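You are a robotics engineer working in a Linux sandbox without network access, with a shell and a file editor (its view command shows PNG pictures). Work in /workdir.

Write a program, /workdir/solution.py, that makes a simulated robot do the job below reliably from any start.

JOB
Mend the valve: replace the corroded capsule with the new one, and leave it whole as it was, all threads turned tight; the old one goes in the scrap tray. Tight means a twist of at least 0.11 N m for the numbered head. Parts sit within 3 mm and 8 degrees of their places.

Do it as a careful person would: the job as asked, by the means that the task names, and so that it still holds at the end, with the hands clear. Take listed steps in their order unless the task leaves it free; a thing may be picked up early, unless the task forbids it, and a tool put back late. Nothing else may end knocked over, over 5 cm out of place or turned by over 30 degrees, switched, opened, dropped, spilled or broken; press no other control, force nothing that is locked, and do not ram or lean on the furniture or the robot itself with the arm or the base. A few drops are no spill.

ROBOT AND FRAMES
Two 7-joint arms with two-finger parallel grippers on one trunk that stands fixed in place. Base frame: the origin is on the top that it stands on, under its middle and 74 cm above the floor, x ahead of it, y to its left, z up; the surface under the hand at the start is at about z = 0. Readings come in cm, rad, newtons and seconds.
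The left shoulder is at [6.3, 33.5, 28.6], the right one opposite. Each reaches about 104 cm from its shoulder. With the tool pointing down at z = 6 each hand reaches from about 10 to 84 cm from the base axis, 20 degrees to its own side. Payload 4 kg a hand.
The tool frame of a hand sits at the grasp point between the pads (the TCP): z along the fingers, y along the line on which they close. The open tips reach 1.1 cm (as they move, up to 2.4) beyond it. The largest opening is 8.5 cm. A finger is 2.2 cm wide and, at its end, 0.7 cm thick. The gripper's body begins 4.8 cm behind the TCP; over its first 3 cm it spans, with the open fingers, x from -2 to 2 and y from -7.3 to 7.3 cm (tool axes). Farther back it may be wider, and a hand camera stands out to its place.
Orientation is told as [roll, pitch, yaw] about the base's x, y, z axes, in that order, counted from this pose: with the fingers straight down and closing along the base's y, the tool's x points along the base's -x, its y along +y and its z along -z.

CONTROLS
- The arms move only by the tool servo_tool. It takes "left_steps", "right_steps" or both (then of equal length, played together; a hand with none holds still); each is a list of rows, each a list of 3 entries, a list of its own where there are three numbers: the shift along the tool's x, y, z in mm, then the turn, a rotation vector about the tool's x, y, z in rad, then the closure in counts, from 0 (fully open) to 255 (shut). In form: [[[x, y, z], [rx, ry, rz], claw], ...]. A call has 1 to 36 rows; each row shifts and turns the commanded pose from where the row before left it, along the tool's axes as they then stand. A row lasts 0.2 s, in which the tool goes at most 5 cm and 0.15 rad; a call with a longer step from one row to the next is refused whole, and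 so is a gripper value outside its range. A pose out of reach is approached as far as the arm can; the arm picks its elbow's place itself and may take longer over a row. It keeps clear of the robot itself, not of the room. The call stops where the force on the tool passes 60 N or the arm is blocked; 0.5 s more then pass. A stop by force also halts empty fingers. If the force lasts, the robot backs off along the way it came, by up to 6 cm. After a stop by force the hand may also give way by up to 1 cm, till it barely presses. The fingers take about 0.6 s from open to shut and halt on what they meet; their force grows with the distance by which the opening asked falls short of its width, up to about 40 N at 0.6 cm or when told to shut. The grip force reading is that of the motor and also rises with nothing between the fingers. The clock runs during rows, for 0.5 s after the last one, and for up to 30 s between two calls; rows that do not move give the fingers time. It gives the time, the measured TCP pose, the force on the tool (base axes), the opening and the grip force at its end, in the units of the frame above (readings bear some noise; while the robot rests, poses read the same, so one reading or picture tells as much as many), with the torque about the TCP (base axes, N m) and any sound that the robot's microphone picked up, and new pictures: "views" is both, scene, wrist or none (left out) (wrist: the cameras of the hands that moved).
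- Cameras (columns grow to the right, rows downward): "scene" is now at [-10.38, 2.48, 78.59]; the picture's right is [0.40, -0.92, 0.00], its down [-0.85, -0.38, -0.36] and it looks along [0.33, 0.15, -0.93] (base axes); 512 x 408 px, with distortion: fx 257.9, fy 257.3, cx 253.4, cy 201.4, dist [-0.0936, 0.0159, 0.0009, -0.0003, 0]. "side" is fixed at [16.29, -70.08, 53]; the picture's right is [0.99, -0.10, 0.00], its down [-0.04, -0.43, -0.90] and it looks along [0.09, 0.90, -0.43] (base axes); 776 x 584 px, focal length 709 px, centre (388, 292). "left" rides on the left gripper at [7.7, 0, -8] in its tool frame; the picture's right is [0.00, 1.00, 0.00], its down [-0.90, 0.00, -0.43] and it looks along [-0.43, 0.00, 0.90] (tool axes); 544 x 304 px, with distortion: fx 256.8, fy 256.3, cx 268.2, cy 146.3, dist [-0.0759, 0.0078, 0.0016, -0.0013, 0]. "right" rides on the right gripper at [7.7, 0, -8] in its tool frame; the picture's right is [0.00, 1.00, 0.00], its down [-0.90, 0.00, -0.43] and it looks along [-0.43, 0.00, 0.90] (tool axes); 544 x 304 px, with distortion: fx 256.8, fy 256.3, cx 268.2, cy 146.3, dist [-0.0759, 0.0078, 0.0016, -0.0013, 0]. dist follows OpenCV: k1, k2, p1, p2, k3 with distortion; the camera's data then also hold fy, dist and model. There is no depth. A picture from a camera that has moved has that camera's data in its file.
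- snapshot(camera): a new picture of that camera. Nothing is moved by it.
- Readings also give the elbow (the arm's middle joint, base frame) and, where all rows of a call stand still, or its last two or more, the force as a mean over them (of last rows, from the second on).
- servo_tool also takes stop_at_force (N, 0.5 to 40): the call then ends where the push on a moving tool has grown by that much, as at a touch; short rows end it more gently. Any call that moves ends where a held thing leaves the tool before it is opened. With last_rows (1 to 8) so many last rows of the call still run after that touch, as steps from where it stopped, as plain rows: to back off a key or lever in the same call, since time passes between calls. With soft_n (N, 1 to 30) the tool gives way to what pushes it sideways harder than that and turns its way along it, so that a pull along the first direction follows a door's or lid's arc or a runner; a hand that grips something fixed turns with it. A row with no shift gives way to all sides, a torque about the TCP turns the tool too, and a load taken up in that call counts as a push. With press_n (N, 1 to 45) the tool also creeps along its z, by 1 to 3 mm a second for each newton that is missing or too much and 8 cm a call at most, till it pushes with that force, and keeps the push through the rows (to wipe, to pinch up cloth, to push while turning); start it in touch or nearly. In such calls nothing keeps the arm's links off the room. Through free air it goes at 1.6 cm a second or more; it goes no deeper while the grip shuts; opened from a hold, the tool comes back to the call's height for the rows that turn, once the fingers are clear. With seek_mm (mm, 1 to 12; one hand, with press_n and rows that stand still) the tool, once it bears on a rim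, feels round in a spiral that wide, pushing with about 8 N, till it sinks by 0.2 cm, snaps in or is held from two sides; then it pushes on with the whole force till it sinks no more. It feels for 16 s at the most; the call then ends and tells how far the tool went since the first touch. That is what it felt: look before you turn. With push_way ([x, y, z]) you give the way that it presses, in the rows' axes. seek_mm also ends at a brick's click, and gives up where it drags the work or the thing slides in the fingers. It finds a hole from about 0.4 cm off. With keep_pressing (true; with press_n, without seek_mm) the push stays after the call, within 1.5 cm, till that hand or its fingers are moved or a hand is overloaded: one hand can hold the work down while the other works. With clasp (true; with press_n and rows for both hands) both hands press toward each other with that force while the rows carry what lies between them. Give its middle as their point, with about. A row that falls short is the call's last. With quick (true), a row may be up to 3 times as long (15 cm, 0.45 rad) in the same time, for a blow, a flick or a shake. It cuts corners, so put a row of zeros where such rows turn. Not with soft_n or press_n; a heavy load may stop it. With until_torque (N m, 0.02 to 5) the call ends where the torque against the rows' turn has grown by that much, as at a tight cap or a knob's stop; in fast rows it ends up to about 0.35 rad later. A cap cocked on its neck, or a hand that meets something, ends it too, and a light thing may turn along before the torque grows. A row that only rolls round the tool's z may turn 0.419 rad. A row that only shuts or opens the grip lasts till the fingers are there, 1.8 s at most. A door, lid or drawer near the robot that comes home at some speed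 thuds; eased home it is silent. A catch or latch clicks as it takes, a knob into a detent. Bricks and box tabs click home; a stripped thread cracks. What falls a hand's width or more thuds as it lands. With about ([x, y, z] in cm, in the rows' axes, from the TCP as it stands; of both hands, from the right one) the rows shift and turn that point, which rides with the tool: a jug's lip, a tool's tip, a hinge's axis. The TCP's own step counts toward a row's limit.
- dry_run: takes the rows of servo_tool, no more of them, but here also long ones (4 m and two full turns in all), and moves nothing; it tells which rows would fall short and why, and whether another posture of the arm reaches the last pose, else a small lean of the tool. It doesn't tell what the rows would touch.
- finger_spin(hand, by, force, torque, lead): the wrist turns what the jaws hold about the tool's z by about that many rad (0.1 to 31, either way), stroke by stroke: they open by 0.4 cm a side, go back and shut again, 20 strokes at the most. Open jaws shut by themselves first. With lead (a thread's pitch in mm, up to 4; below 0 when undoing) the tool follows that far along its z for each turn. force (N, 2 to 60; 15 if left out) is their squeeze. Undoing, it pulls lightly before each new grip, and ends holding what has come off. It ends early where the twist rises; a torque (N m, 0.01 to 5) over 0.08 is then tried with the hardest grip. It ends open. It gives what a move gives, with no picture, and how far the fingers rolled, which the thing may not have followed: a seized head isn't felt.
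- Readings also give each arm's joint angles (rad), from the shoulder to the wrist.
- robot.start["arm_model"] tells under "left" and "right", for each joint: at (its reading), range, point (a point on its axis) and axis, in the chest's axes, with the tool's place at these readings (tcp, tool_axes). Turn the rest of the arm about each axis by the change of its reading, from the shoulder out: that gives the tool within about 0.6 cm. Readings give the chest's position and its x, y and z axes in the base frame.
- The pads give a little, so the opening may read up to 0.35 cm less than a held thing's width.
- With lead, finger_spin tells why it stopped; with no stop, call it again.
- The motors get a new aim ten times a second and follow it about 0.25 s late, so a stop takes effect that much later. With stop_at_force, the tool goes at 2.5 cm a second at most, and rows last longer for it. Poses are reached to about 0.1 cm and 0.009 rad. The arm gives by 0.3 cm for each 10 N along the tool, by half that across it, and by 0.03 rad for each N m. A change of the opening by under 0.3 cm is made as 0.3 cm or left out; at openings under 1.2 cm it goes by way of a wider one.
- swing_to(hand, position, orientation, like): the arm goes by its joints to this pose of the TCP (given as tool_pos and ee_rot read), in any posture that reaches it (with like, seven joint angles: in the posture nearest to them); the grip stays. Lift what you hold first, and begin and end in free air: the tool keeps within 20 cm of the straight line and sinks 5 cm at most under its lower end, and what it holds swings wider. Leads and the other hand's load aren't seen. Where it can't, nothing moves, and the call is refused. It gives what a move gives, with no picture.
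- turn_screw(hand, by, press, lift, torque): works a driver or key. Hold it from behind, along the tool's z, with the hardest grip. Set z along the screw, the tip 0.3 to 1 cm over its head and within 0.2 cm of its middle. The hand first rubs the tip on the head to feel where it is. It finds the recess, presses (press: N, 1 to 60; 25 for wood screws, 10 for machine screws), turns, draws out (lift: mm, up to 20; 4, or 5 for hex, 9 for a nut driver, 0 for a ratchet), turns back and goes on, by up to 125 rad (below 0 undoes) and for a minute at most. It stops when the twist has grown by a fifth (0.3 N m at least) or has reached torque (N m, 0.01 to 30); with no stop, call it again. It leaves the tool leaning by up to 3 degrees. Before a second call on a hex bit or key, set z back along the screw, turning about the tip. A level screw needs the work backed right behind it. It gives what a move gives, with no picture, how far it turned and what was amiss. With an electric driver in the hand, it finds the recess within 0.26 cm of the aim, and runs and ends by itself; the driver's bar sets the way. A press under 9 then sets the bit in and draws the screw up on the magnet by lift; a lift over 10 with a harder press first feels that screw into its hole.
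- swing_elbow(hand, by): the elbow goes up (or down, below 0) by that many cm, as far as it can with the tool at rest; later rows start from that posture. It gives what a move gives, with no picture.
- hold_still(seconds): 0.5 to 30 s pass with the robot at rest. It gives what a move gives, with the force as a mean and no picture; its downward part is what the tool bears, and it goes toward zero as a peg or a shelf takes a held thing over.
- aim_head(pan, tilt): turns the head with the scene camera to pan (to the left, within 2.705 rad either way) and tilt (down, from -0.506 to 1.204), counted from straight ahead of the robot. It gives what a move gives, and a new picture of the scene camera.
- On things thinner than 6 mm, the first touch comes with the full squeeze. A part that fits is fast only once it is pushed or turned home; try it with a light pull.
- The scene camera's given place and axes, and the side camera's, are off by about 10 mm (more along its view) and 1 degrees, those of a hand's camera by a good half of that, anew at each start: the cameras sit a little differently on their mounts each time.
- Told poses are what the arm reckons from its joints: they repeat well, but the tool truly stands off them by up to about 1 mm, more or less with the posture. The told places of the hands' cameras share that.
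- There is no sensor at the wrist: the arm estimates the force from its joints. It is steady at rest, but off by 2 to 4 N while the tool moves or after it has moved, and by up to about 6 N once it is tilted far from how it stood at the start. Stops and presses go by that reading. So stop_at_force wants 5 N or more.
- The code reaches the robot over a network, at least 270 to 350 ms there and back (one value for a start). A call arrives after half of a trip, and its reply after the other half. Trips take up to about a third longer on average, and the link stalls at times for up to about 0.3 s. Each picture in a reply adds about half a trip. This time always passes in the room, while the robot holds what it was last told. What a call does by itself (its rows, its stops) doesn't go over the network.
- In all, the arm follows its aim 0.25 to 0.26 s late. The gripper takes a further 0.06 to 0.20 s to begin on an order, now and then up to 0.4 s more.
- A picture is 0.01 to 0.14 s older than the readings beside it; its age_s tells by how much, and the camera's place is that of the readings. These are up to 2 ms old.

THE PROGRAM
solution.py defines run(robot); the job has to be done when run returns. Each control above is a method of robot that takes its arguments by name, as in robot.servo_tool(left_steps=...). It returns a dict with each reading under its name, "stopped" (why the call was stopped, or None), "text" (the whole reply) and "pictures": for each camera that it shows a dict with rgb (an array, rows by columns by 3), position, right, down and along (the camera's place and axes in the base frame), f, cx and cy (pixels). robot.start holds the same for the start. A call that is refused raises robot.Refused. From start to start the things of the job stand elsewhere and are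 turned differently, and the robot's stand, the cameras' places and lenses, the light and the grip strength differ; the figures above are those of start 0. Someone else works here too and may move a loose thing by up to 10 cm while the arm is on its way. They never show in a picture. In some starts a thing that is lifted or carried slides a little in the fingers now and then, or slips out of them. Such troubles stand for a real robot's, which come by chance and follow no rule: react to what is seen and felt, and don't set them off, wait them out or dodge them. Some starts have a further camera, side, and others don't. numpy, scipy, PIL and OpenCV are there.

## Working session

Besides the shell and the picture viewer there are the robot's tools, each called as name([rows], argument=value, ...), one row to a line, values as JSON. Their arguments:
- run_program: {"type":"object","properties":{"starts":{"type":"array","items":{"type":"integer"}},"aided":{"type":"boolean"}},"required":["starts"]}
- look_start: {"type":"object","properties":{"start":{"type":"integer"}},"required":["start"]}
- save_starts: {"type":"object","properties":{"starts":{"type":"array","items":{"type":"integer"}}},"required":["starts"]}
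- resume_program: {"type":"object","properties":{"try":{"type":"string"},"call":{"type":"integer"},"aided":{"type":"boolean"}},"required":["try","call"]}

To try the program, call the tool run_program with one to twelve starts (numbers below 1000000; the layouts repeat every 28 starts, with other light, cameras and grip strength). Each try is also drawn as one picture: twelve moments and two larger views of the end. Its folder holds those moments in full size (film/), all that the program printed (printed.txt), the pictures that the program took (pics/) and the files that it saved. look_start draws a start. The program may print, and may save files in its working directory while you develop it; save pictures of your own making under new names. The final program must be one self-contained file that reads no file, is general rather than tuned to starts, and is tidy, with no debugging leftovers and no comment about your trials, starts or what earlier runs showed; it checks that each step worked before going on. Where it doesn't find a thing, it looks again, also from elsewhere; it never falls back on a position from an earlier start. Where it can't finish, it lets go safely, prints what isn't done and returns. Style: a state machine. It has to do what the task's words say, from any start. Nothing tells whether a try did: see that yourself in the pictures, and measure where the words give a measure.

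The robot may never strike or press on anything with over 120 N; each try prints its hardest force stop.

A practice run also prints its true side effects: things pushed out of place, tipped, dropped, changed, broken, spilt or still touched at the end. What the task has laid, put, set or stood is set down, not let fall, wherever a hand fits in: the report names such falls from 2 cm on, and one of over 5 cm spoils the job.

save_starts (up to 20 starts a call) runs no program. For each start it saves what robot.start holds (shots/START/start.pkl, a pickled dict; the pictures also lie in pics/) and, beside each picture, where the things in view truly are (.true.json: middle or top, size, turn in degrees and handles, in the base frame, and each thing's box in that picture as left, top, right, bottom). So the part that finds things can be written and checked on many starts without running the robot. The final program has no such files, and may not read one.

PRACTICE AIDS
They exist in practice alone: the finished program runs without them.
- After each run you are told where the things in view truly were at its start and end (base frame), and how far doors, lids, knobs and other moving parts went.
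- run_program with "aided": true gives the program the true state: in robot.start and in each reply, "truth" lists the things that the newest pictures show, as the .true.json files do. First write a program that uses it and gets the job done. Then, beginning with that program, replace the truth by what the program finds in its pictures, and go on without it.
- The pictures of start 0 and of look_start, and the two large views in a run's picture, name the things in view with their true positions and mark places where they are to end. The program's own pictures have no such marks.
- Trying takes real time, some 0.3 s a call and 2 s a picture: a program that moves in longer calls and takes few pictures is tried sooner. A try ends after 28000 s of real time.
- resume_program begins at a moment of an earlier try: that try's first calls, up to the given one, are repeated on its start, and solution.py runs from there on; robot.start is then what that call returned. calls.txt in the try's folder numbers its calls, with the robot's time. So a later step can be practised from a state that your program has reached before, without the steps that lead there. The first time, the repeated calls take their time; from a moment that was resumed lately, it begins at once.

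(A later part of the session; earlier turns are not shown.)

```bash
cd /workdir && cat dev/p2_arm.py && cat dev/p3_space.py
```

```text
# ---------------------------------------------------------------- the arms

DOWN = np.diag([-1.0, 1.0, -1.0])
SHOULDERS = {"left": np.array([6.3, 33.5, 28.6]), "right": np.array([6.3, -33.5, 28.6])}
TRAVEL_Z = 22.0
HIGH_Z = 33.0
TOUCH = 6.0


def tool_rotation(yaw, pitch=0.0):
    """The fingers close along a level line; the pitch leans the hand about that line."""
    return turn(yaw * UP) @ DOWN @ turn(pitch * LEFT)


def yaw_and_pitch(rotation):
    return np.arctan2(-rotation[0, 1], rotation[1, 1]), np.arctan2(rotation[2, 0], -rotation[2, 2])


def wrapped(angle):
    return (angle + np.pi) % (2 * np.pi) - np.pi


def above(position):
    return np.r_[position[:2], max(position[2], TRAVEL_Z)]


def finger_corners(width):
    """Points that span each of the two fingers, in the tool's axes."""
    inner, tip = width / 2 - 0.05, tip_length(width) - 0.4
    side = [(inner, tip), (inner + 1.25, tip), (inner, -6), (8, -4.8), (8, -6)]
    return np.array([[(x, sign * y, z) for x in (-1.2, 1.2) for y, z in side] for sign in (-1, 1)])


def hand_balls(width):
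    """Balls that fill the hand and its camera: x, y, z in the tool's axes, and the radius."""
    half, tip = width / 2, tip_length(width)
    middle = [(7.7, 0, -9, 2.6), (5, 0, -11, 2.5), (0, 0, -9, 4), (0, 0, -13, 4.3), (0, 0, -17, 4.8), (0, 0, -22, 4.8)]
    side = np.array([(-0.5, half + 0.4, tip - 0.5, 0.6), (0.5, half + 0.4, tip - 0.5, 0.6),
                     (0, half + 0.6, tip - 2.5, 1.3), (0, half + 1.8, tip - 5.2, 1.9),
                     (0, half / 2 + 3.6, -6.3, 2), (5.5, 2.5, -17.5, 2.5)])
    return np.vstack([middle, side, side * [1, -1, 1, 1]])


class Slipped(Exception):
    """The held part has left the fingers."""


class Arm:
    """One arm, with the pose that it was last told (goal, goal_rotation) and its camera."""

    def __init__(self, robot, side):
        self.robot, self.side = robot, side
        self.sign = 1 if side == "right" else -1
        self.shoulder = SHOULDERS[side]
        self.ease = 0.8 * self.sign     # the wrist angle at which it works most freely
        self.mount = np.zeros(6)        # the error of its camera's mount
        self.valve = None               # the valve's axis as this arm reckons it
        self.heard = ""
        self.read(robot.start)
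        self.goal, self.goal_rotation = self.position, self.rotation
        self.opening = min(self.width, 8.5)

    def read(self, reply):
        self.reply = reply
        self.heard += reply["text"].partition("heard:")[2].partition("\n")[0]
        value = lambda name: np.array(reply[f"{self.side}_{name}"], float)
        self.position, self.force, self.moment = value("tool_pos"), value("contact_force"), value("moment")
        self.rotation = Rotation.from_euler("xyz", value("ee_rot")).as_matrix() @ DOWN
        self.width = float(value("gripper_width"))
        self.last_joint = self.sign * value("joint angles")[6]

    def bearing(self, position):
        return np.arctan2(position[1] - self.shoulder[1], position[0] - self.shoulder[0])

    def facing(self, position, wrist, pitch=0.0):
        """The tool's rotation at a position, with the last joint about this far from its middle."""
        return tool_rotation(self.bearing(position) + np.pi + wrist, pitch)

    def wrist_at(self, position, rotation):
        return wrapped(yaw_and_pitch(rotation)[0] - self.bearing(position) - np.pi)

    @property
    def wrist(self):
        return self.last_joint + wrapped(self.wrist_at(self.goal, self.goal_rotation) - self.last_joint)

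    def rows(self, poses, step, angle=0.13):
        """Rows that lead straight from the goal through the poses."""
        rows, position, rotation = [], self.goal, self.goal_rotation
        closure = int(np.clip(round(255 * (1 - self.opening / 8.5)), 0, 255))
        for next_position, next_rotation in poses:
            shift = next_position - position
            spin = Rotation.from_matrix(rotation.T @ next_rotation).as_rotvec()
            count = int(max(np.linalg.norm(shift) / step, np.linalg.norm(spin) / angle)) + 1
            for i in range(count):
                local = shift @ rotation @ turn(spin * i / count)
                rows.append([(10 * local / count).tolist(), (spin / count).tolist(), closure])
            position, rotation = next_position, next_rotation
        return rows

    def follow(self, poses, step=4.0, angle=0.13, **limits):
        """Go through the poses. Returns False if the arm was stopped on the way."""
        rows, start = self.rows(poses, step, angle), self.goal
        for first in range(0, len(rows), 36):
            self.read(self.robot.servo_tool(**{f"{self.side}_steps": rows[first:first + 36]}, **limits))
            if self.reply["stopped"]:
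                break
        position, rotation = poses[-1]
        arrived = not self.reply["stopped"] and "out of reach" not in self.reply["text"]
        if arrived:
            trust = 0.3 if np.linalg.norm(self.force) < 4 else 0.0
            error = Rotation.from_matrix(rotation.T @ self.rotation).as_rotvec()
            self.goal = position + trust * (self.position - position)
            self.goal_rotation = rotation @ turn(trust * error)
        elif "stop_at_force" in limits and np.allclose(rotation, self.goal_rotation, atol=0.03):
            way = unit(position - start)
            self.goal, self.goal_rotation = start + way * ((self.position - start) @ way), rotation
        else:
            self.goal, self.goal_rotation = self.position, self.rotation
        if "left the tool" in (self.reply["stopped"] or ""):
            raise Slipped()
        return arrived

    def move(self, position, rotation=None, **options):
        return self.follow([(position, self.goal_rotation if rotation is None else rotation)], **options)

    def feel(self, position, rotation=None, force=TOUCH, step=0.25):
        """Move slowly; returns False if something was touched before the end."""
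        return self.move(position, rotation, step=step, stop_at_force=force)

    def route(self, position, rotation):
        """Poses that lead up, round the shoulder at a safe height, and down to the target."""
        height = max(self.goal[2], position[2], TRAVEL_Z)
        ends = [(np.linalg.norm((p - self.shoulder)[:2]), self.bearing(p), wrist, yaw_and_pitch(r)[1])
                for p, r, wrist in ((self.goal, self.goal_rotation, self.wrist),
                                    (position, rotation, self.wrist_at(position, rotation)))]
        change = abs(np.subtract(*ends)) / [3.5, 3.5 / max(ends[0][0], ends[1][0]), 0.11, 0.11]
        poses = []
        for radius, bearing, wrist, pitch in np.linspace(*ends, int(np.linalg.norm(change)) + 2):
            place = np.r_[(self.shoulder + radius * level(bearing))[:2], height]
            poses.append((place, self.facing(place, wrist, pitch)))
        return poses + [(position, rotation)]

    def travel(self, position, rotation):
        if self.follow(self.route(position, rotation), step=4.5, angle=0.145):
            return True
        return not self.reply["stopped"] and self.move(position, rotation)

    def rise(self):
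        return self.move(above(self.goal), step=2.5)

    def reaches(self, position, rotation):
        route = self.route(position, rotation)
        rows = self.rows(route[:-2:4] + route[-2:], 1000, 10)
        return "every row" in self.robot.dry_run(**{f"{self.side}_steps": rows})["text"]

    def set_fingers(self, opening):
        self.opening = float(np.clip(opening, 0, 8.5))
        rows = self.rows([(self.goal, self.goal_rotation)], 1)
        self.read(self.robot.servo_tool(**{f"{self.side}_steps": rows}))

    def rest(self, seconds=0.5):
        self.read(self.robot.hold_still(seconds=seconds))

    def look(self):
        view = View(self.robot.snapshot(camera=self.side)["pictures"][self.side], self.mount)
        return view.without(self.position + finger_corners(self.width) @ self.rotation.T)

    def retire(self):
        """Out of the way of the other arm and of the scene camera."""
        place = np.array([36.0, -56.0 * self.sign, 42.0])
        self.travel(place, self.facing(place, np.clip(self.wrist, -1, 1)))


# ---------------------------------------------------------------- what stands on the top

# Obstacles of known shape are upright posts: x, y, radius, bottom, top.
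ROBOT_POSTS = ([(0, 0, 5.0, 0, 9.5)] + [(x, 0, 3.4, 9.0, 12.5) for x in (-9, -6, -3, 0, 3, 5.5)]
               + [(-0.2 * z + 2, 0, 2.6, z, z + 8) for z in (12, 20, 28, 36)]
               + [(x, y, 5.5, 0, 36) for x, y, _ in SHOULDERS.values()])
HEADINGS = level(np.arange(12) * np.pi / 12)


def post_drums(posts):
    return [drum(np.array([x, y, (bottom + top) / 2]), radius, top - bottom) for x, y, radius, bottom, top in posts]


def half_height(part, axis):
    return part.radius if abs(axis[2]) < 0.5 else part.height / 2


class Space:
    """Cells of a cubic cm that count as solid until a ray that ends on bare wood has passed through them."""
    CORNER = np.array([-25.0, -55.0, 0.0])
    OVERHANG = 12   # few rays reach the top through higher cells: these are free over a free one

    def __init__(self):
        self.solid = np.ones((90, 111, 29), bool)
        self.field = None

    def carve(self, view, margin=5):
        loose = cv2.dilate(np.maximum(view.tints["purple"], view.tints["copper"]), np.ones((7, 7)))
        bare = (np.maximum(view.tints["wood"], loose) * view.clear > 0.4).astype(np.uint8)
        bare = cv2.erode(cv2.medianBlur(bare, 5), np.ones((margin, margin)))
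        _, labels, stats, _ = cv2.connectedComponentsWithStats(bare)
        bare = (bare * (stats[labels, cv2.CC_STAT_AREA] > 6000)).astype(np.float32)
        cells = np.argwhere(self.solid)
        self.solid[tuple(cells.T)] = view.sample(bare, view.project(cells + self.CORNER)) < 0.5
        self.solid[..., self.OVERHANG:] = np.logical_and.accumulate(self.solid[..., self.OVERHANG:], 2)
        self.field = None

    def leave_out(self, spot, radius):
        """Clear the cells round an obstacle whose shape is known."""
        cells = np.moveaxis(np.indices(self.solid.shape[:2]), 0, -1) + self.CORNER[:2]
        self.solid[np.linalg.norm(cells - spot, axis=-1) < radius] = False
        self.field = None

    def bare(self, spots):
        """The share of bare top close round each spot."""
        share = ndimage.uniform_filter(1.0 - self.solid[..., 0], 3)
        return ndimage.map_coordinates(share, (spots - self.CORNER)[:, :2].T, order=1)

    def room(self, points, posts):
        """Distance from each point to the nearest obstacle."""
        if self.field is None:
            self.field = ndimage.distance_transform_edt(~self.solid)
        flat = points.reshape(-1, 3)
        room = ndimage.map_coordinates(self.field, (flat - self.CORNER).T, order=1, mode="nearest")
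        room += np.maximum(flat[:, 2] - self.solid.shape[2], 0) - 0.3
        for x, y, radius, bottom, top in posts:
            beside = np.hypot(flat[:, 0] - x, flat[:, 1] - y) - radius
            beyond = np.maximum(bottom - flat[:, 2], flat[:, 2] - top)
            outside = np.hypot(np.maximum(beside, 0), np.maximum(beyond, 0))
            room = np.minimum(room, outside + np.minimum(np.maximum(beside, beyond), 0))
        return room.reshape(points.shape[:-1])


class Bench:
    """The valve, the tray and the loose parts as last seen, and the free space between them."""

    def __init__(self):
        self.space = Space()
        self.valve = None
        self.tray = None
        self.loose = {}
        self.misses = []    # spots where a part was expected and did not show
        self.bumps = []     # poses that the hand did not get to

    def in_tray(self, spots):
        axes = np.array([np.cross(UP, self.tray.axis), self.tray.axis])
        return np.all(abs((spots - self.tray.centre) @ axes.T) < TRAY_SIDES / 2 - 0.5, axis=-1)

    def floor(self, spots):
        return TRAY_FLOOR * self.in_tray(spots)

    def part_posts(self, without):
        return [(*pose.centre[:2], np.hypot(part.radius, pose.lying * part.height / 2), 0, 2 * pose.centre[2])
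                for part, pose in self.loose.items() if part is not without]

    def posts(self, without):
        """Every obstacle of known shape but one part."""
        rim = grid(np.linspace(-0.5, 0.5, 9), np.linspace(-0.5, 0.5, 12))
        rim = (rim[abs(rim).max(1) == 0.5] * TRAY_SIDES) @ [np.cross(UP, self.tray.axis), self.tray.axis]
        return (ROBOT_POSTS + [(*self.valve[:2], 5.5, 0, 7), (*self.valve[:2], 3.1, 0, 14)]
                + [(x, y, 0.2, 0, TRAY_RIM) for x, y, _ in rim + self.tray.centre] + self.part_posts(without))

    def hand_room(self, poses, width, without):
        """The least gap to anything as the hand comes down to each pose."""
        balls = hand_balls(width)
        points = np.array([position + balls[:, :3] @ rotation.T for position, rotation in poses])
        points = points + np.multiply.outer([0, 3, 6, 9], UP)[:, None, None]
        return (self.space.room(points, self.posts(without)) - balls[:, 3]).min((0, 2))

    def parking(self, arm, part):
        """A roomy spot near the valve that the arm reaches well, as (cost, spot)."""
        spots = grid(np.arange(5, 45), np.arange(-42, 43), [0.0])
        posts = self.posts(part) + [(*position[:2], 0, 0, 1) for position, _ in self.bumps]
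        room = np.minimum(self.space.room(spots, posts), self.space.room(spots + 11 * UP, posts) - 2.5)
        reach = np.linalg.norm((spots - arm.shoulder)[:, :2], axis=1)
        costs = (2 * np.maximum(7.5 - room, 0) + 20 * self.in_tray(spots) + 2 * np.maximum(31 - reach, 0)
                 + np.maximum(reach - 62, 0) + 0.2 * np.linalg.norm(spots - self.valve, axis=1))
        return costs.min(), spots[costs.argmin()]

    def sight(self, view, part, around, radius):
        """The part on the top within a radius of a spot, standing or lying; None if it does not show."""
        hidden = ROBOT_POSTS + [(*self.valve[:2], 3.3, 2, 14)] + self.part_posts(part)
        view = view.without(post_drums(hidden))
        span = np.arange(-radius, radius, 0.25 if radius < 6 else 0.4)
        spots = grid(span, span, [0.0]) + around * [1, 1, 0]
        doubts = sum((np.linalg.norm(spots - miss, axis=1) < 1.5 for miss in self.misses), np.zeros(len(spots)))
        spots = spots[(self.space.bare(spots) > 0.6) & (doubts < 3)]
        best = 1.2, None
        for axes in ([UP], HEADINGS[:6], HEADINGS[6:]):
            centres = spots + UP * (self.floor(spots) + half_height(part, axes[0]))[:, None]
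            blob, pose = best_blob(view, part, centres, axes)
            if blob > 0.4:
                edge, pose = fit_pose(view, part, pose, [AHEAD, LEFT], [0.3 * UP] * pose.lying)
                best = max(best, (blob + edge - 0.12 * pose.lying, pose), key=lambda entry: entry[0])
        return best[1] and self.right_end_up(view, part, best[1])

    def right_end_up(self, view, part, pose):
        """Point the axis to the part's top: as it was thought to be, unless the head's dark bore shows."""
        thought = self.loose[part].axis if part in self.loose else UP
        towards = thought + 0.2 * (UP - AHEAD)
        eye = unit(view.origin - pose.centre)
        face = end_face(part, pose, np.sign(eye @ pose.axis))
        if part is HEAD and abs(unit(view.origin - face.mean(0)) @ pose.axis) > 0.15:
            towards = -eye if view.share("black", face)[0] > 0.4 else eye
        return Pose(pose.centre, np.sign(towards @ pose.axis) * pose.axis)

    def on_valve(self, view, part):
        """Whether the part shows on the valve, seated or not."""
        for foot in np.arange(part.seat, part.entry + 0.4, 0.5):
            pose = standing(part, self.valve, foot)
            tint, _ = view.share(part.tint, end_face(part, pose, 1))
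            if tint > 0.5 and tint + fit_pose(view, part, pose, 0.15 * np.eye(3))[0] > 1.35:
                return True
        return False

    def update(self, view, without):
        """Take in a view from high up, and follow whatever else has been moved."""
        self.space.carve(view)
        self.tray = find_tray(view) or self.tray
        for part, pose in self.loose.items():
            ground, seen = view.share("ground", drum(pose.centre, part.radius / 2, part.height / 2, pose.axis))
            if part is not without and ground > 0.6 and seen > 0.6:
                self.loose[part] = self.sight(view, part, pose.centre, 12) or pose
```

```bash
cd /workdir && cat dev/p4_job.py; cat dev/hook.py; cat dev/spy.py
```

```text
# ---------------------------------------------------------------- the job

MENDED = [NEW, CUP, HEAD, GUARD]
WRISTS = np.linspace(-2.2, 2.2, 23)
PITCH_RANGE = (-0.6, 1.18)
STROKE = 1.4
TIGHT = 0.22
MOST_VISITS = 15
# Sideways shifts, in the tool's axes, with which a part is offered to its seat.
OFFERS = np.vstack([np.zeros((2, 3)), 0.13 * level(np.arange(6) * np.pi * 2 / 3 + np.arange(6) // 3 * np.pi / 3),
                    0.26 * level(np.arange(8) * np.pi * 3 / 4)])


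class State(Enum):
    SURVEY = auto()     # find the valve, the tray and the new capsule, and set the cameras right
    CHOOSE = auto()     # decide which part comes next
    TAKE = auto()       # grip the topmost part on the valve and draw it off
    UNSCREW = auto()
    FIND = auto()       # look for a loose part
    PICK = auto()       # pick a loose part up
    PARK = auto()       # set the held part down on a free spot
    SCRAP = auto()      # set the old capsule down in the tray
    FIT = auto()        # set the held part on the valve
    SCREW = auto()
    SNAP = auto()
    RECOVER = auto()    # a part is not where it should be
    INSPECT = auto()    # a last look at the work
    DONE = auto()


class Stuck(Exception):
    """The job cannot be carried on."""


def grasp_point(part, pose, rotation, downs=(-UP,)):
    """The TCP for a grip whose pads stay clear of the top with each of the downs facing it."""
    tip = pose.centre
    for down in downs:
        endwise = abs(down @ pose.axis) > 0.5
        lean = abs(down @ rotation[:, 0])
        bare = part.bare if endwise and lean < 0.05 else 0.25 + 1.1 * lean
        tip = tip + down * min((part.height / 2 if endwise else part.radius) - bare, 0.9)
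    return tip - tip_length(2 * part.radius) * rotation[:, 2]


class Job:
    def __init__(self, robot):
        self.robot = robot
        self.arm, self.spare = (Arm(robot, side) for side in SHOULDERS)
        self.bench = Bench()
        self.fitted = [OLD, CUP, HEAD, GUARD]
        self.part = None            # the part being dealt with
        self.held = None            # its pose in the tool's axes while it is in the fingers
        self.turned = Counter()     # how far each part has been turned since the start
        self.dropped = set()        # parts that may be the wrong way up

    def run(self):
        state, visits = State.SURVEY, Counter()
        try:
            while state is not State.DONE:
                visits[state, self.part] += 1
                if visits[state, self.part] > MOST_VISITS:
                    raise Stuck(f"step {state.name} keeps failing")
                try:
                    state = getattr(self, state.name.lower())()
                except Slipped:
                    state = State.RECOVER
            print("The valve is mended, and the corroded capsule is in the scrap tray.")
        except (Stuck, self.robot.Refused) as reason:
            print(f"Stopped: {reason}. Not done: {'; '.join(self.undone())}.")
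        self.stand_down()

    def scrapped(self):
        return OLD in self.bench.loose and self.bench.in_tray(self.bench.loose[OLD].centre)

    def undone(self):
        steps = [] if self.scrapped() else ["put the corroded capsule in the scrap tray"]
        steps += [f"fit the {part.name}" for part in MENDED if OLD in self.fitted or part not in self.fitted]
        return steps or ["the last inspection"]

    def stand_down(self):
        """Set down whatever is still held, and take the hand away."""
        with suppress(Stuck, Slipped, self.robot.Refused):
            if self.held and self.part not in self.fitted:
                self.arm.rise()
                self.park()
        with suppress(Slipped, self.robot.Refused):
            if self.held:
                self.arm.feel(self.arm.goal * [1, 1, 0], step=0.4)
                self.release()
            self.arm.retire()

    # ---- handling

    def use(self, arm):
        if arm is not self.arm:
            self.arm.retire()
            self.arm, self.spare = arm, self.arm

    def arms_for(self, *spots):
        """Both arms, first the one that works at these spots with less strain."""
        def strain(arm):
            reaches = [np.linalg.norm((spot - arm.shoulder)[:2]) for spot in spots]
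            return max(28 - min(reaches), max(reaches) - 64, 0) + 3 * (arm is self.spare)

        return sorted((self.arm, self.spare), key=strain)

    def look_down(self, spot, height, wrist):
        """A view from about over the spot, as near as the hand comes with ease."""
        arm = self.arm
        place = np.array([np.clip(spot[0], 14, 42), arm.sign * min(arm.sign * spot[1], 20), height])
        place += level(arm.bearing(place)) * max(29 - np.linalg.norm((place - arm.shoulder)[:2]), 0)
        arm.travel(place, arm.facing(place, wrist))
        return arm.look()

    def at_valve(self, foot, wrist):
        """The hand's pose for a grip on the part with its foot this high on the valve."""
        rotation = self.arm.facing(self.arm.valve, wrist)
        return grasp_point(self.part, standing(self.part, self.arm.valve, foot), rotation), rotation

    def carrying_to(self, centre, rotation):
        return centre - rotation @ self.held.centre, rotation

    def held_pose(self):
        return Pose(self.arm.position + self.arm.rotation @ self.held.centre, self.arm.rotation @ self.held.axis)

    def hold(self, pose):
        self.held = Pose((pose.centre - self.arm.position) @ self.arm.rotation, pose.axis @ self.arm.rotation)

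    def check_grip(self):
        if not -0.45 < self.arm.width - 2 * self.part.radius < 0.3:
            raise Slipped()

    def grip(self, pose, squeeze=0.75):
        self.arm.set_fingers(2 * self.part.radius - squeeze)
        self.check_grip()
        self.hold(pose)
        self.held.centre[1] = 0
        self.turned[self.part] -= yaw_and_pitch(self.arm.rotation)[0]

    def release(self):
        if self.held:
            self.turned[self.part] += yaw_and_pitch(self.arm.rotation)[0]
        self.held = None
        self.arm.set_fingers(2 * self.part.radius + 1.5)

    def measure_held(self, way=-UP, shifts=np.arange(-0.8, 1.7, 0.4)):
        """See how far the part has slid along one way in the fingers. Returns the view."""
        self.check_grip()
        view, pose = self.arm.look(), self.held_pose()
        fits = [fit_pose(view, self.part, Pose(pose.centre + shift * way, pose.axis), [0.3 * way]) for shift in shifts]
        edge, pose = max(fits, key=lambda fit: fit[0])
        if edge > 0.35:
            self.hold(pose)
        return view

    def best_pose(self, options, least_room):
        """Of these (position, rotation, cost), the best pose that has room and is in reach."""
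        arm, poses = self.arm, [option[:2] for option in options]
        rooms = self.bench.hand_room(poses, 2 * self.part.radius + 1.5, self.part)
        wrists = np.array([arm.wrist_at(*pose) for pose in poses])
        costs = 3 * np.maximum(1.2 - rooms, 0) + 0.3 * np.maximum(3 - rooms, 0) + 0.25 * abs(wrists - arm.ease)
        for i, (position, rotation, cost) in enumerate(options):
            costs[i] += cost + sum(6 for place, turned in self.bench.bumps
                                   if np.linalg.norm(place - position) < 3 and np.linalg.norm(turned - rotation) < 0.9)
        usable = [poses[i] for i in np.argsort(costs) if rooms[i] > least_room and abs(wrists[i]) < 2.3]
        return next((pose for pose in usable[:60] if arm.reaches(*pose)), None)

    def grasps(self, pose):
        """Ways to grip the loose part. Those that let it be fitted at once, or be turned upright, cost least."""
        part, options = self.part, []
        askew = part is not OLD and pose.axis[2] < 0.5
        if pose.lying:
            yaws = np.arctan2(pose.axis[1], pose.axis[0]) + np.array([0, np.pi])
        else:
            yaws = self.arm.bearing(pose.centre) + np.pi + WRISTS
        for yaw in yaws:
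            for pitch in (0, 0.2, -0.2, 0.35, -0.35, 0.55, 0.8):
                rotation = tool_rotation(yaw, pitch)
                cost = 2 * abs(pitch) + 2 * (pitch != 0) + 6 * askew
                options.append((grasp_point(part, pose, rotation), rotation, cost))
            for pitch, down in ((1.05, -level(yaw)), (-0.45, level(yaw))) if askew else ():
                if down @ pose.axis < 0.5:
                    rotation = tool_rotation(yaw, pitch)
                    options.append((grasp_point(part, pose, rotation, (-UP, down)), rotation, 0))
        return options

    def set_down(self, spot, still_free):
        """Set the held part on the spot, as near to upright as the grip allows. Returns whether it is there."""
        arm, part, bench = self.arm, self.part, self.bench
        lean = np.arctan2(self.held.axis[0], -self.held.axis[2])
        pitches = [wrapped(lean + quarters * np.pi / 2) for quarters in (0, 1, -1, 2)]
        pitch = next(pitch for pitch in pitches if PITCH_RANGE[0] < pitch < PITCH_RANGE[1])
        centre = spot + UP * (bench.floor(spot) + half_height(part, tool_rotation(0, pitch) @ self.held.axis))
        options = [(*self.carrying_to(centre, arm.facing(spot, wrist, pitch)), 0) for wrist in WRISTS]
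        target = self.best_pose(options, -1.0)
        if target and arm.travel(above(target[0]), target[1]):
            bench.update(self.measure_held(), part)
            if not still_free():
                return False
            position, _ = self.carrying_to(centre, target[1])
            touched = arm.feel(position + 0.8 * UP, step=0.5) and not arm.feel(position - 0.9 * UP)
            self.check_grip()
            if touched and arm.position[2] < position[2] + 0.6:
                bench.loose[part] = Pose(centre, self.held_pose().axis)
                self.release()
                arm.rise()
                return True
        bench.bumps.append(target or (spot, DOWN))
        arm.rise()
        return False

    def confirm_loose(self, view):
        """See that the part is where it was set down."""
        seen = self.bench.sight(view, self.part, self.bench.loose[self.part].centre, 4)
        if not seen:
            return State.FIND
        self.bench.loose[self.part] = seen
        return State.CHOOSE

    def shows_on_valve(self, part):
        views = (self.look_down(self.arm.valve, TRAVEL_Z, wrist * self.arm.ease) for wrist in (1, -1))
        return any(self.bench.on_valve(view, part) for view in views)

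    def stroke(self, foot, wrist, lead=THREAD_LEAD, **limits):
        """Turn the hand about the valve to a wrist angle; returns the height of the head's foot after it."""
        start = self.arm.wrist
        wrists = np.linspace(start, wrist, 5)[1:]
        self.arm.follow([self.at_valve(foot + lead * (angle - start), angle) for angle in wrists], **limits)
        return float(np.clip(foot + lead * (self.arm.wrist - start), HEAD.seat, HEAD.rest))

    def regrip_head(self, foot, wrist, squeeze):
        self.stroke(foot, wrist, lead=0)
        self.grip(standing(HEAD, self.arm.valve, foot), squeeze)

    def lifts_freely(self):
        return self.arm.feel(self.arm.goal + 0.5 * UP, force=8, step=0.1)

    # ---- states

    def survey(self):
        bench = self.bench
        for arm in (self.spare, self.arm):
            arm.retire()
        for pan, tilt in ((0, 1.2), (0.5, 1.1), (-0.5, 1.1), (0, 0.9)):
            view = View(self.robot.aim_head(pan=pan, tilt=tilt)["pictures"]["scene"])
            bench.space.carve(view, margin=17)
            bench.tray = find_tray(view) or bench.tray
            score, guard = find_guard(view.without(post_drums(ROBOT_POSTS)), [25, 0], 30, 0.6)
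            if score > 0.55:
                break
        around = guard.centre if score > 0.55 else self.search_valve()
        views = []
        for arm in sorted((self.arm, self.spare), key=lambda arm: np.linalg.norm(arm.shoulder - around)):
            self.use(arm)
            views += self.set_camera_right(around)
            if arm.valve is None:
                return State.SURVEY
            around = bench.valve = arm.valve
        for view in views:
            bench.space.carve(view)
            bench.tray = find_tray(view) or bench.tray
        if not bench.tray:
            return State.SURVEY
        for x, y, radius, _, _ in ROBOT_POSTS + [(*bench.valve[:2], 5.5, 0, 0)]:
            bench.space.leave_out((x, y), radius + 2)
        sightings = (bench.sight(view, NEW, bench.valve, 30) for view in reversed(views))
        if seen := next(filter(None, sightings), None):
            bench.loose[NEW] = seen
        return State.CHOOSE

    def search_valve(self):
        for y in (0, -15, 15):
            score, guard = find_guard(self.look_down([25, y], 40, 0), [25, y], 25, 0.5)
            if score > 0.6:
                return guard.centre
        raise Stuck("the valve is not to be seen")

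    def set_camera_right(self, around):
        """Look at the guard from all sides, ever closer, to learn the camera's mount and the valve's axis."""
        arm, views = self.arm, []
        arm.valve = None
        score, guard = find_guard(self.look_down(around, HIGH_Z, 0), around, 6, 0.3)
        if score < 0.5:
            return []
        valve = guard.centre * [1, 1, 0]
        for stations in ([(HIGH_Z, 0, 2), (HIGH_Z, 0, -2), (TRAVEL_Z, 6, -2), (TRAVEL_Z, 6, 2)],
                         [(16.5, 0, 1.6), (16.5, 0, arm.ease), (16.5, 0, -1.6)]):
            for height, outward, wrist in stations:
                views.append(self.look_down(valve + outward * level(arm.bearing(valve)), height, wrist))
            mount, valve, misfit = calibrate(views, valve)
            if not misfit < 1.0:
                return []
        arm.mount, arm.valve = mount, valve
        return views

    def choose(self):
        if OLD in self.fitted:
            self.part = self.fitted[-1]
            return State.TAKE
        if self.scrapped() and self.fitted == MENDED:
            return State.INSPECT
        self.part = MENDED[len(self.fitted)] if self.scrapped() else OLD
        return State.FIND

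    def take(self):
        part, bench = self.part, self.bench
        if part is OLD:
            self.use(self.arms_for(bench.valve, bench.tray.centre)[0])
        elif bench.parking(self.spare, part)[0] + 4 < bench.parking(self.arm, part)[0]:
            self.use(self.spare)
        arm = self.arm
        self.release()
        position, rotation = self.at_valve(part.seat, -STROKE if part is HEAD else arm.ease)
        if not (arm.travel(above(position), rotation) and arm.feel(position, step=0.5)):
            return State.RECOVER
        self.grip(standing(part, arm.valve, part.seat))
        if part is HEAD:
            return State.UNSCREW
        return self.draw_off()

    def unscrew(self):
        foot = HEAD.seat
        for _ in range(12):
            foot = self.stroke(foot, STROKE)
            if self.lifts_freely():
                return self.draw_off()
            self.release()
            self.regrip_head(foot, -STROKE, 0.75)
        raise Stuck("the numbered head does not come off")

    def draw_off(self):
        arm, part = self.arm, self.part
        if not arm.move(arm.goal + 2.5 * UP, step=0.25):
            return State.RECOVER
        self.fitted = [other for other in self.fitted if other is not part]
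        arm.rise()
        if self.bench.on_valve(self.measure_held(), part):
            return State.RECOVER
        return State.SCRAP if part is OLD else State.PARK

    def find(self):
        part, bench = self.part, self.bench
        last = bench.loose[part].centre if part in bench.loose else bench.valve
        self.use(self.arms_for(last, bench.tray.centre if part is OLD else bench.valve)[0])
        stations = [(last, TRAVEL_Z, 13), (last, HIGH_Z, 30)]
        stations += [(bench.valve + [x, y, 0], HIGH_Z, 40) for x, y in ((0, -22), (0, 22), (14, 0), (-9, 0))]
        for spot, height, radius in stations:
            for wrist in (self.arm.ease, 2.1 * self.arm.sign, -1.5 * self.arm.sign):
                view = self.look_down(spot, height, wrist)
                bench.update(view, part)
                if seen := bench.sight(view, part, spot, radius):
                    bench.loose[part] = seen
                    if np.linalg.norm(seen.centre - last) > 6:
                        return State.FIND
                    return State.CHOOSE if part is OLD and self.scrapped() else State.PICK
        if self.shows_on_valve(part):
            return State.TAKE
        raise Stuck(f"the {part.name} is not to be seen")

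    def plan_grasp(self, pose):
        for least_room in (0.0, -1.5):
            for arm in (self.arm, self.spare):
                self.use(arm)
                if grasp := self.best_pose(self.grasps(pose), least_room):
                    return grasp
        raise Stuck(f"the {self.part.name} is out of reach")

    def pick(self):
        part, bench = self.part, self.bench
        planned = bench.loose[part]
        position, rotation = self.plan_grasp(planned)
        arm = self.arm
        self.release()
        if not (arm.travel(above(position), rotation) and arm.feel(position + (2 * planned.centre[2] + 1) * UP, step=0.5)):
            return self.back_off(bench.bumps, (position, rotation))
        pose = bench.sight(arm.look(), part, planned.centre, 4)
        if not pose:
            return self.back_off(bench.misses, planned.centre * [1, 1, 0])
        bench.loose[part] = pose
        if np.linalg.norm(pose.centre - planned.centre) > 0.8 or pose.axis @ planned.axis < 0.98:
            arm.rise()
            return State.FIND
        position = position + pose.centre - planned.centre
        if not (arm.move(np.r_[position[:2], arm.goal[2]]) and arm.feel(position, step=0.3)):
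            return self.back_off(bench.bumps, (position, rotation))
        self.grip(pose)
        sideways = unit(rotation[:, 0] * [1, 1, 0])
        self.measure_held(sideways, (-0.4, 0, 0.4))
        if abs((self.held_pose().centre - pose.centre) @ sideways) > 0.6:
            return State.RECOVER
        arm.move(arm.goal + 2 * UP, step=0.5)
        arm.rise()
        self.check_grip()
        if part is OLD:
            return State.SCRAP
        return State.FIT if self.held.axis[2] < -0.995 else State.PARK

    def back_off(self, record, entry):
        record.append(entry)
        self.arm.rise()
        return State.FIND

    def park(self):
        arm, part, bench = self.arm, self.part, self.bench
        _, spot = bench.parking(arm, part)
        before = bench.space.room(spot, bench.posts(part))
        if self.set_down(spot, lambda: bench.space.room(spot, bench.posts(part)) > before - 1):
            return self.confirm_loose(self.arm.look())
        return State.PARK

    def scrap(self):
        bench = self.bench
        spot = bench.tray.centre
        if self.set_down(spot, lambda: np.linalg.norm(bench.tray.centre - spot) < 1):
            return self.confirm_loose(self.arm.look())
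        return State.SCRAP if sum(bench.in_tray(position) for position, _ in bench.bumps) % 3 < 2 else State.PARK

    def fit(self):
        arm, part = self.arm, self.part
        wrist = arm.ease
        if part is HEAD:
            wrist = np.clip(wrapped(-self.turned[HEAD] - arm.bearing(arm.valve) - np.pi), -0.8, 2.0)
        rotation = arm.facing(arm.valve, wrist)

        def offered(foot, shift=np.zeros(3)):
            return self.carrying_to(standing(part, arm.valve + rotation @ shift, foot).centre, rotation)

        arm.travel(*offered(part.entry + 2.2))
        for shift in OFFERS[:8] if part in self.dropped else OFFERS:
            self.measure_held()
            arm.move(*offered(part.entry + 0.4, shift), step=0.8)
            arm.heard = ""
            arm.feel(*offered(part.rest - 0.8, shift))
            self.check_grip()
            foot = self.held_pose().centre[2] - part.height / 2
            if foot < part.rest + 0.5 and (part is not HEAD or self.thread_takes(wrist)):
                self.bench.loose.pop(part, None)
                self.release()
                return {HEAD: State.SCREW, GUARD: State.SNAP}.get(part) or self.confirm_fitted()
            arm.move(*offered(part.entry + 1.2, shift), step=0.8)
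        if part in self.dropped and part in (CUP, GUARD):
            self.held.axis = -self.held.axis
        arm.rise()
        return State.PARK

    def thread_takes(self, wrist):
        """Start the head with a short turn, and try it with a light pull."""
        arm = self.arm
        arm.move(arm.goal - THREAD_LEAD * UP, arm.facing(arm.valve, wrist - 1.0), until_torque=0.3)
        return not self.lifts_freely()

    def confirm_fitted(self):
        self.arm.rise()
        if not self.shows_on_valve(self.part):
            return State.RECOVER
        self.fitted.append(self.part)
        return State.CHOOSE

    def screw(self):
        """Turn the head home. A light grip slips before the twist can do harm."""
        arm, foot, squeeze = self.arm, HEAD.rest - THREAD_LEAD, 0.4
        for _ in range(12):
            if foot <= HEAD.seat:
                squeeze = min(squeeze + 0.1, 0.75)
            self.regrip_head(foot, STROKE, squeeze)
            foot = self.stroke(foot, -STROKE, until_torque=0.3)
            if arm.reply["stopped"] or foot <= HEAD.seat:
                self.stroke(foot, arm.wrist - 0.2, lead=0)
            arm.rest()
            loaded = arm.moment[2]
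            self.release()
            if loaded - arm.moment[2] > TIGHT:
                return self.confirm_fitted() if foot < HEAD.seat + 0.2 else State.RECOVER
        return State.RECOVER

    def snap(self):
        """Press on the guard's top until its catch is heard."""
        arm = self.arm
        top = arm.valve + UP * (GUARD.seat + GUARD.height + tip_length(0))
        arm.move(top + 1.5 * UP)
        arm.set_fingers(0)
        arm.feel(top - 0.5 * UP)
        for _ in range(12):
            if "snap" in arm.heard or arm.force[2] > 48:
                break
            arm.move(arm.goal - 0.2 * UP, step=0.1)
        arm.move(top + 1.5 * UP, step=0.5)
        if "snap" not in arm.heard:
            return State.RECOVER
        self.release()
        return self.confirm_fitted()

    def recover(self):
        """Let go, and see whether the part is on the valve or must be looked for."""
        arm, part = self.arm, self.part
        self.release()
        arm.rise()
        arm.rest(2)
        self.fitted = [other for other in self.fitted if other is not part]
        self.dropped.add(part)
        self.bench.loose[part] = standing(part, arm.goal)
        if self.shows_on_valve(part):
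            del self.bench.loose[part]
            self.fitted += [part] if part is OLD or OLD in self.fitted else []
            return State.TAKE
        return State.FIND

    def inspect(self):
        self.part = OLD
        view = self.look_down(self.bench.tray.centre, TRAVEL_Z, self.arm.ease)
        self.bench.update(view, OLD)
        state = self.confirm_loose(view)
        return State.DONE if state is State.CHOOSE and self.scrapped() else state


def run(robot):
    Job(robot).run()
np.set_printoptions(suppress=True, linewidth=200)
import time as _time, traceback as _tb
def _tp(part):
    t = TR.get(TN[part]); return None if t is None else np.array(t['centre'], float)
def _wrap(cls, name, after):
    f = getattr(cls, name)
    def g(self, *a, **k):
        t0 = _time.process_time(); r = f(self, *a, **k); after(self, r, *a, **k); return r
    setattr(cls, name, g)
def _state(name):
    f = getattr(Job, name)
    def g(self):
        log('==', self.robot.n, name.upper(), self.part.name if self.part else '', self.arm.side, self.arm.reply.get('clock'))
        PATH.append(name[:4] + (':' + self.part.name.split()[0][:3] if self.part and name in ('reco', 'recover', 'find') else ''))
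        return f(self)
    setattr(Job, name, g)
PATH = []
for _s in State:
    if _s is not State.DONE: _state(_s.name.lower())
def _a(self, r, view, part, around, radius):
    t = _tp(part)
    log('   sight', part.name, radius, None if r is None else np.r_[r.centre, r.axis], 'err', None if r is None or t is None else r.centre - t)
_wrap(Bench, 'sight', _a)
def _a(self, r, *a):
    t = _tp(self.part)
    log('   held', self.held.centre, self.held.axis, 'err', None if t is None else (self.held_pose().centre - t) @ self.arm.rotation)
_wrap(Job, 'measure_held', _a)
_wrap(Job, 'set_camera_right', lambda self, r, around: log('   cal', self.arm.side, self.arm.mount, self.arm.valve, None if self.arm.valve is None or _tp(GUARD) is None else (self.arm.valve - _tp(GUARD))[:2]))
_wrap(Bench, 'on_valve', lambda self, r, view, part: log('   on_valve', part.name, r))
def _a(self, r, options, least):
    log('   plan', least, None if r is None else np.r_[r[0], self.arm.wrist_at(*r), yaw_and_pitch(r[1])[1], self.bench.hand_room([r], 2*self.part.radius+1.5, self.part)], 'call', self.robot.n)
_wrap(Job, 'best_pose', _a)
_rel = Job.release
def _release(self):
    m = self.arm.moment[2]; h = self.held; foot = self.held_pose().centre - [0, 0, self.part.height/2] if h else None
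    _rel(self)
    if h: log('   release', foot, 'twist', m - self.arm.moment[2], 'wrist', self.arm.wrist)
Job.release = _release
def run(robot):
    robot = Spy(robot)
    try: Job(robot).run()
    except Exception: print(_tb.format_exc()[-900:])
    log('END', robot.last.get('clock'), _time.process_time())
    print(' '.join(PATH).replace('choo ', ''))


# ======== development only
import json as _json
_LOG = open('log.txt', 'w'); _REC = open('rec.jsonl', 'w'); TR = {}; _SEEN = {}
def log(*a): print(*[np.round(x, 2) if isinstance(x, (np.ndarray, float)) else x for x in a], file=_LOG, flush=True)
def C(n): return np.array(TR[n].get('centre', TR[n].get('top')), float)
TN = {GUARD: 'tamper guard', HEAD: 'numbered head', CUP: 'pressure cup', OLD: 'corroded capsule', NEW: 'capsule'}
class Spy:
    def __init__(s, robot):
        s.r = robot; s.start = robot.start; s.Refused = robot.Refused; s.n = 0; s.last = {}; s.note('start', {}, robot.start)
    def note(s, name, k, o):
        s.last.update({a: b for a, b in o.items() if a.startswith(('left_', 'right_'))})
        for cam, pc in (o.get('pictures') or {}).items():
            _REC.write(_json.dumps(dict(cam=cam, position=list(map(float, pc['position'])), clock=o.get('clock'), truth=o.get('truth'), **s.last))+'\n'); _REC.flush()
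        for t in o.get('truth') or []:
            TR[t['name']] = t
            if not any(w in t['name'] for w in ('lead', 'shirt', 'leaflet', 'cloth')) and t['name'] != 'scrap':
                key = (t.get('centre', t.get('top')), t.get('yaw'), t.get('tilt'))
                if _SEEN.get(t['name']) != key: _SEEN[t['name']] = key; log('      T', s.n, t['name'], *key)
        if name == 'servo_tool':
            n = 'left' if 'left_steps' in k else 'right'
            extra = [l[:150] for l in o['text'].split('\n') if not l.startswith(('left_', 'right_', 'chest', 'head pan', 'clock', 'right joints', 'left joints')) and l != o['stopped']]
            if extra or o['stopped'] or VERBOSE:
                log('   #', s.n, n[0], o['clock'], o[n+'_tool_pos'], o[n+'_ee_rot'], 'F', o[n+'_contact_force'], 'Mz', o[n+'_moment'][2], 'w', o[n+'_gripper_width'], (o['stopped'] or '').replace('the force on the tool changed by as much as was asked', 'TOUCH').split(';')[0][:110], extra or '')
    def __getattr__(s, name):
        def call(**k):
            o = getattr(s.r, name)(**k); s.n += 1; s.note(name, k, o)
            return o
        return call
VERBOSE = False
```

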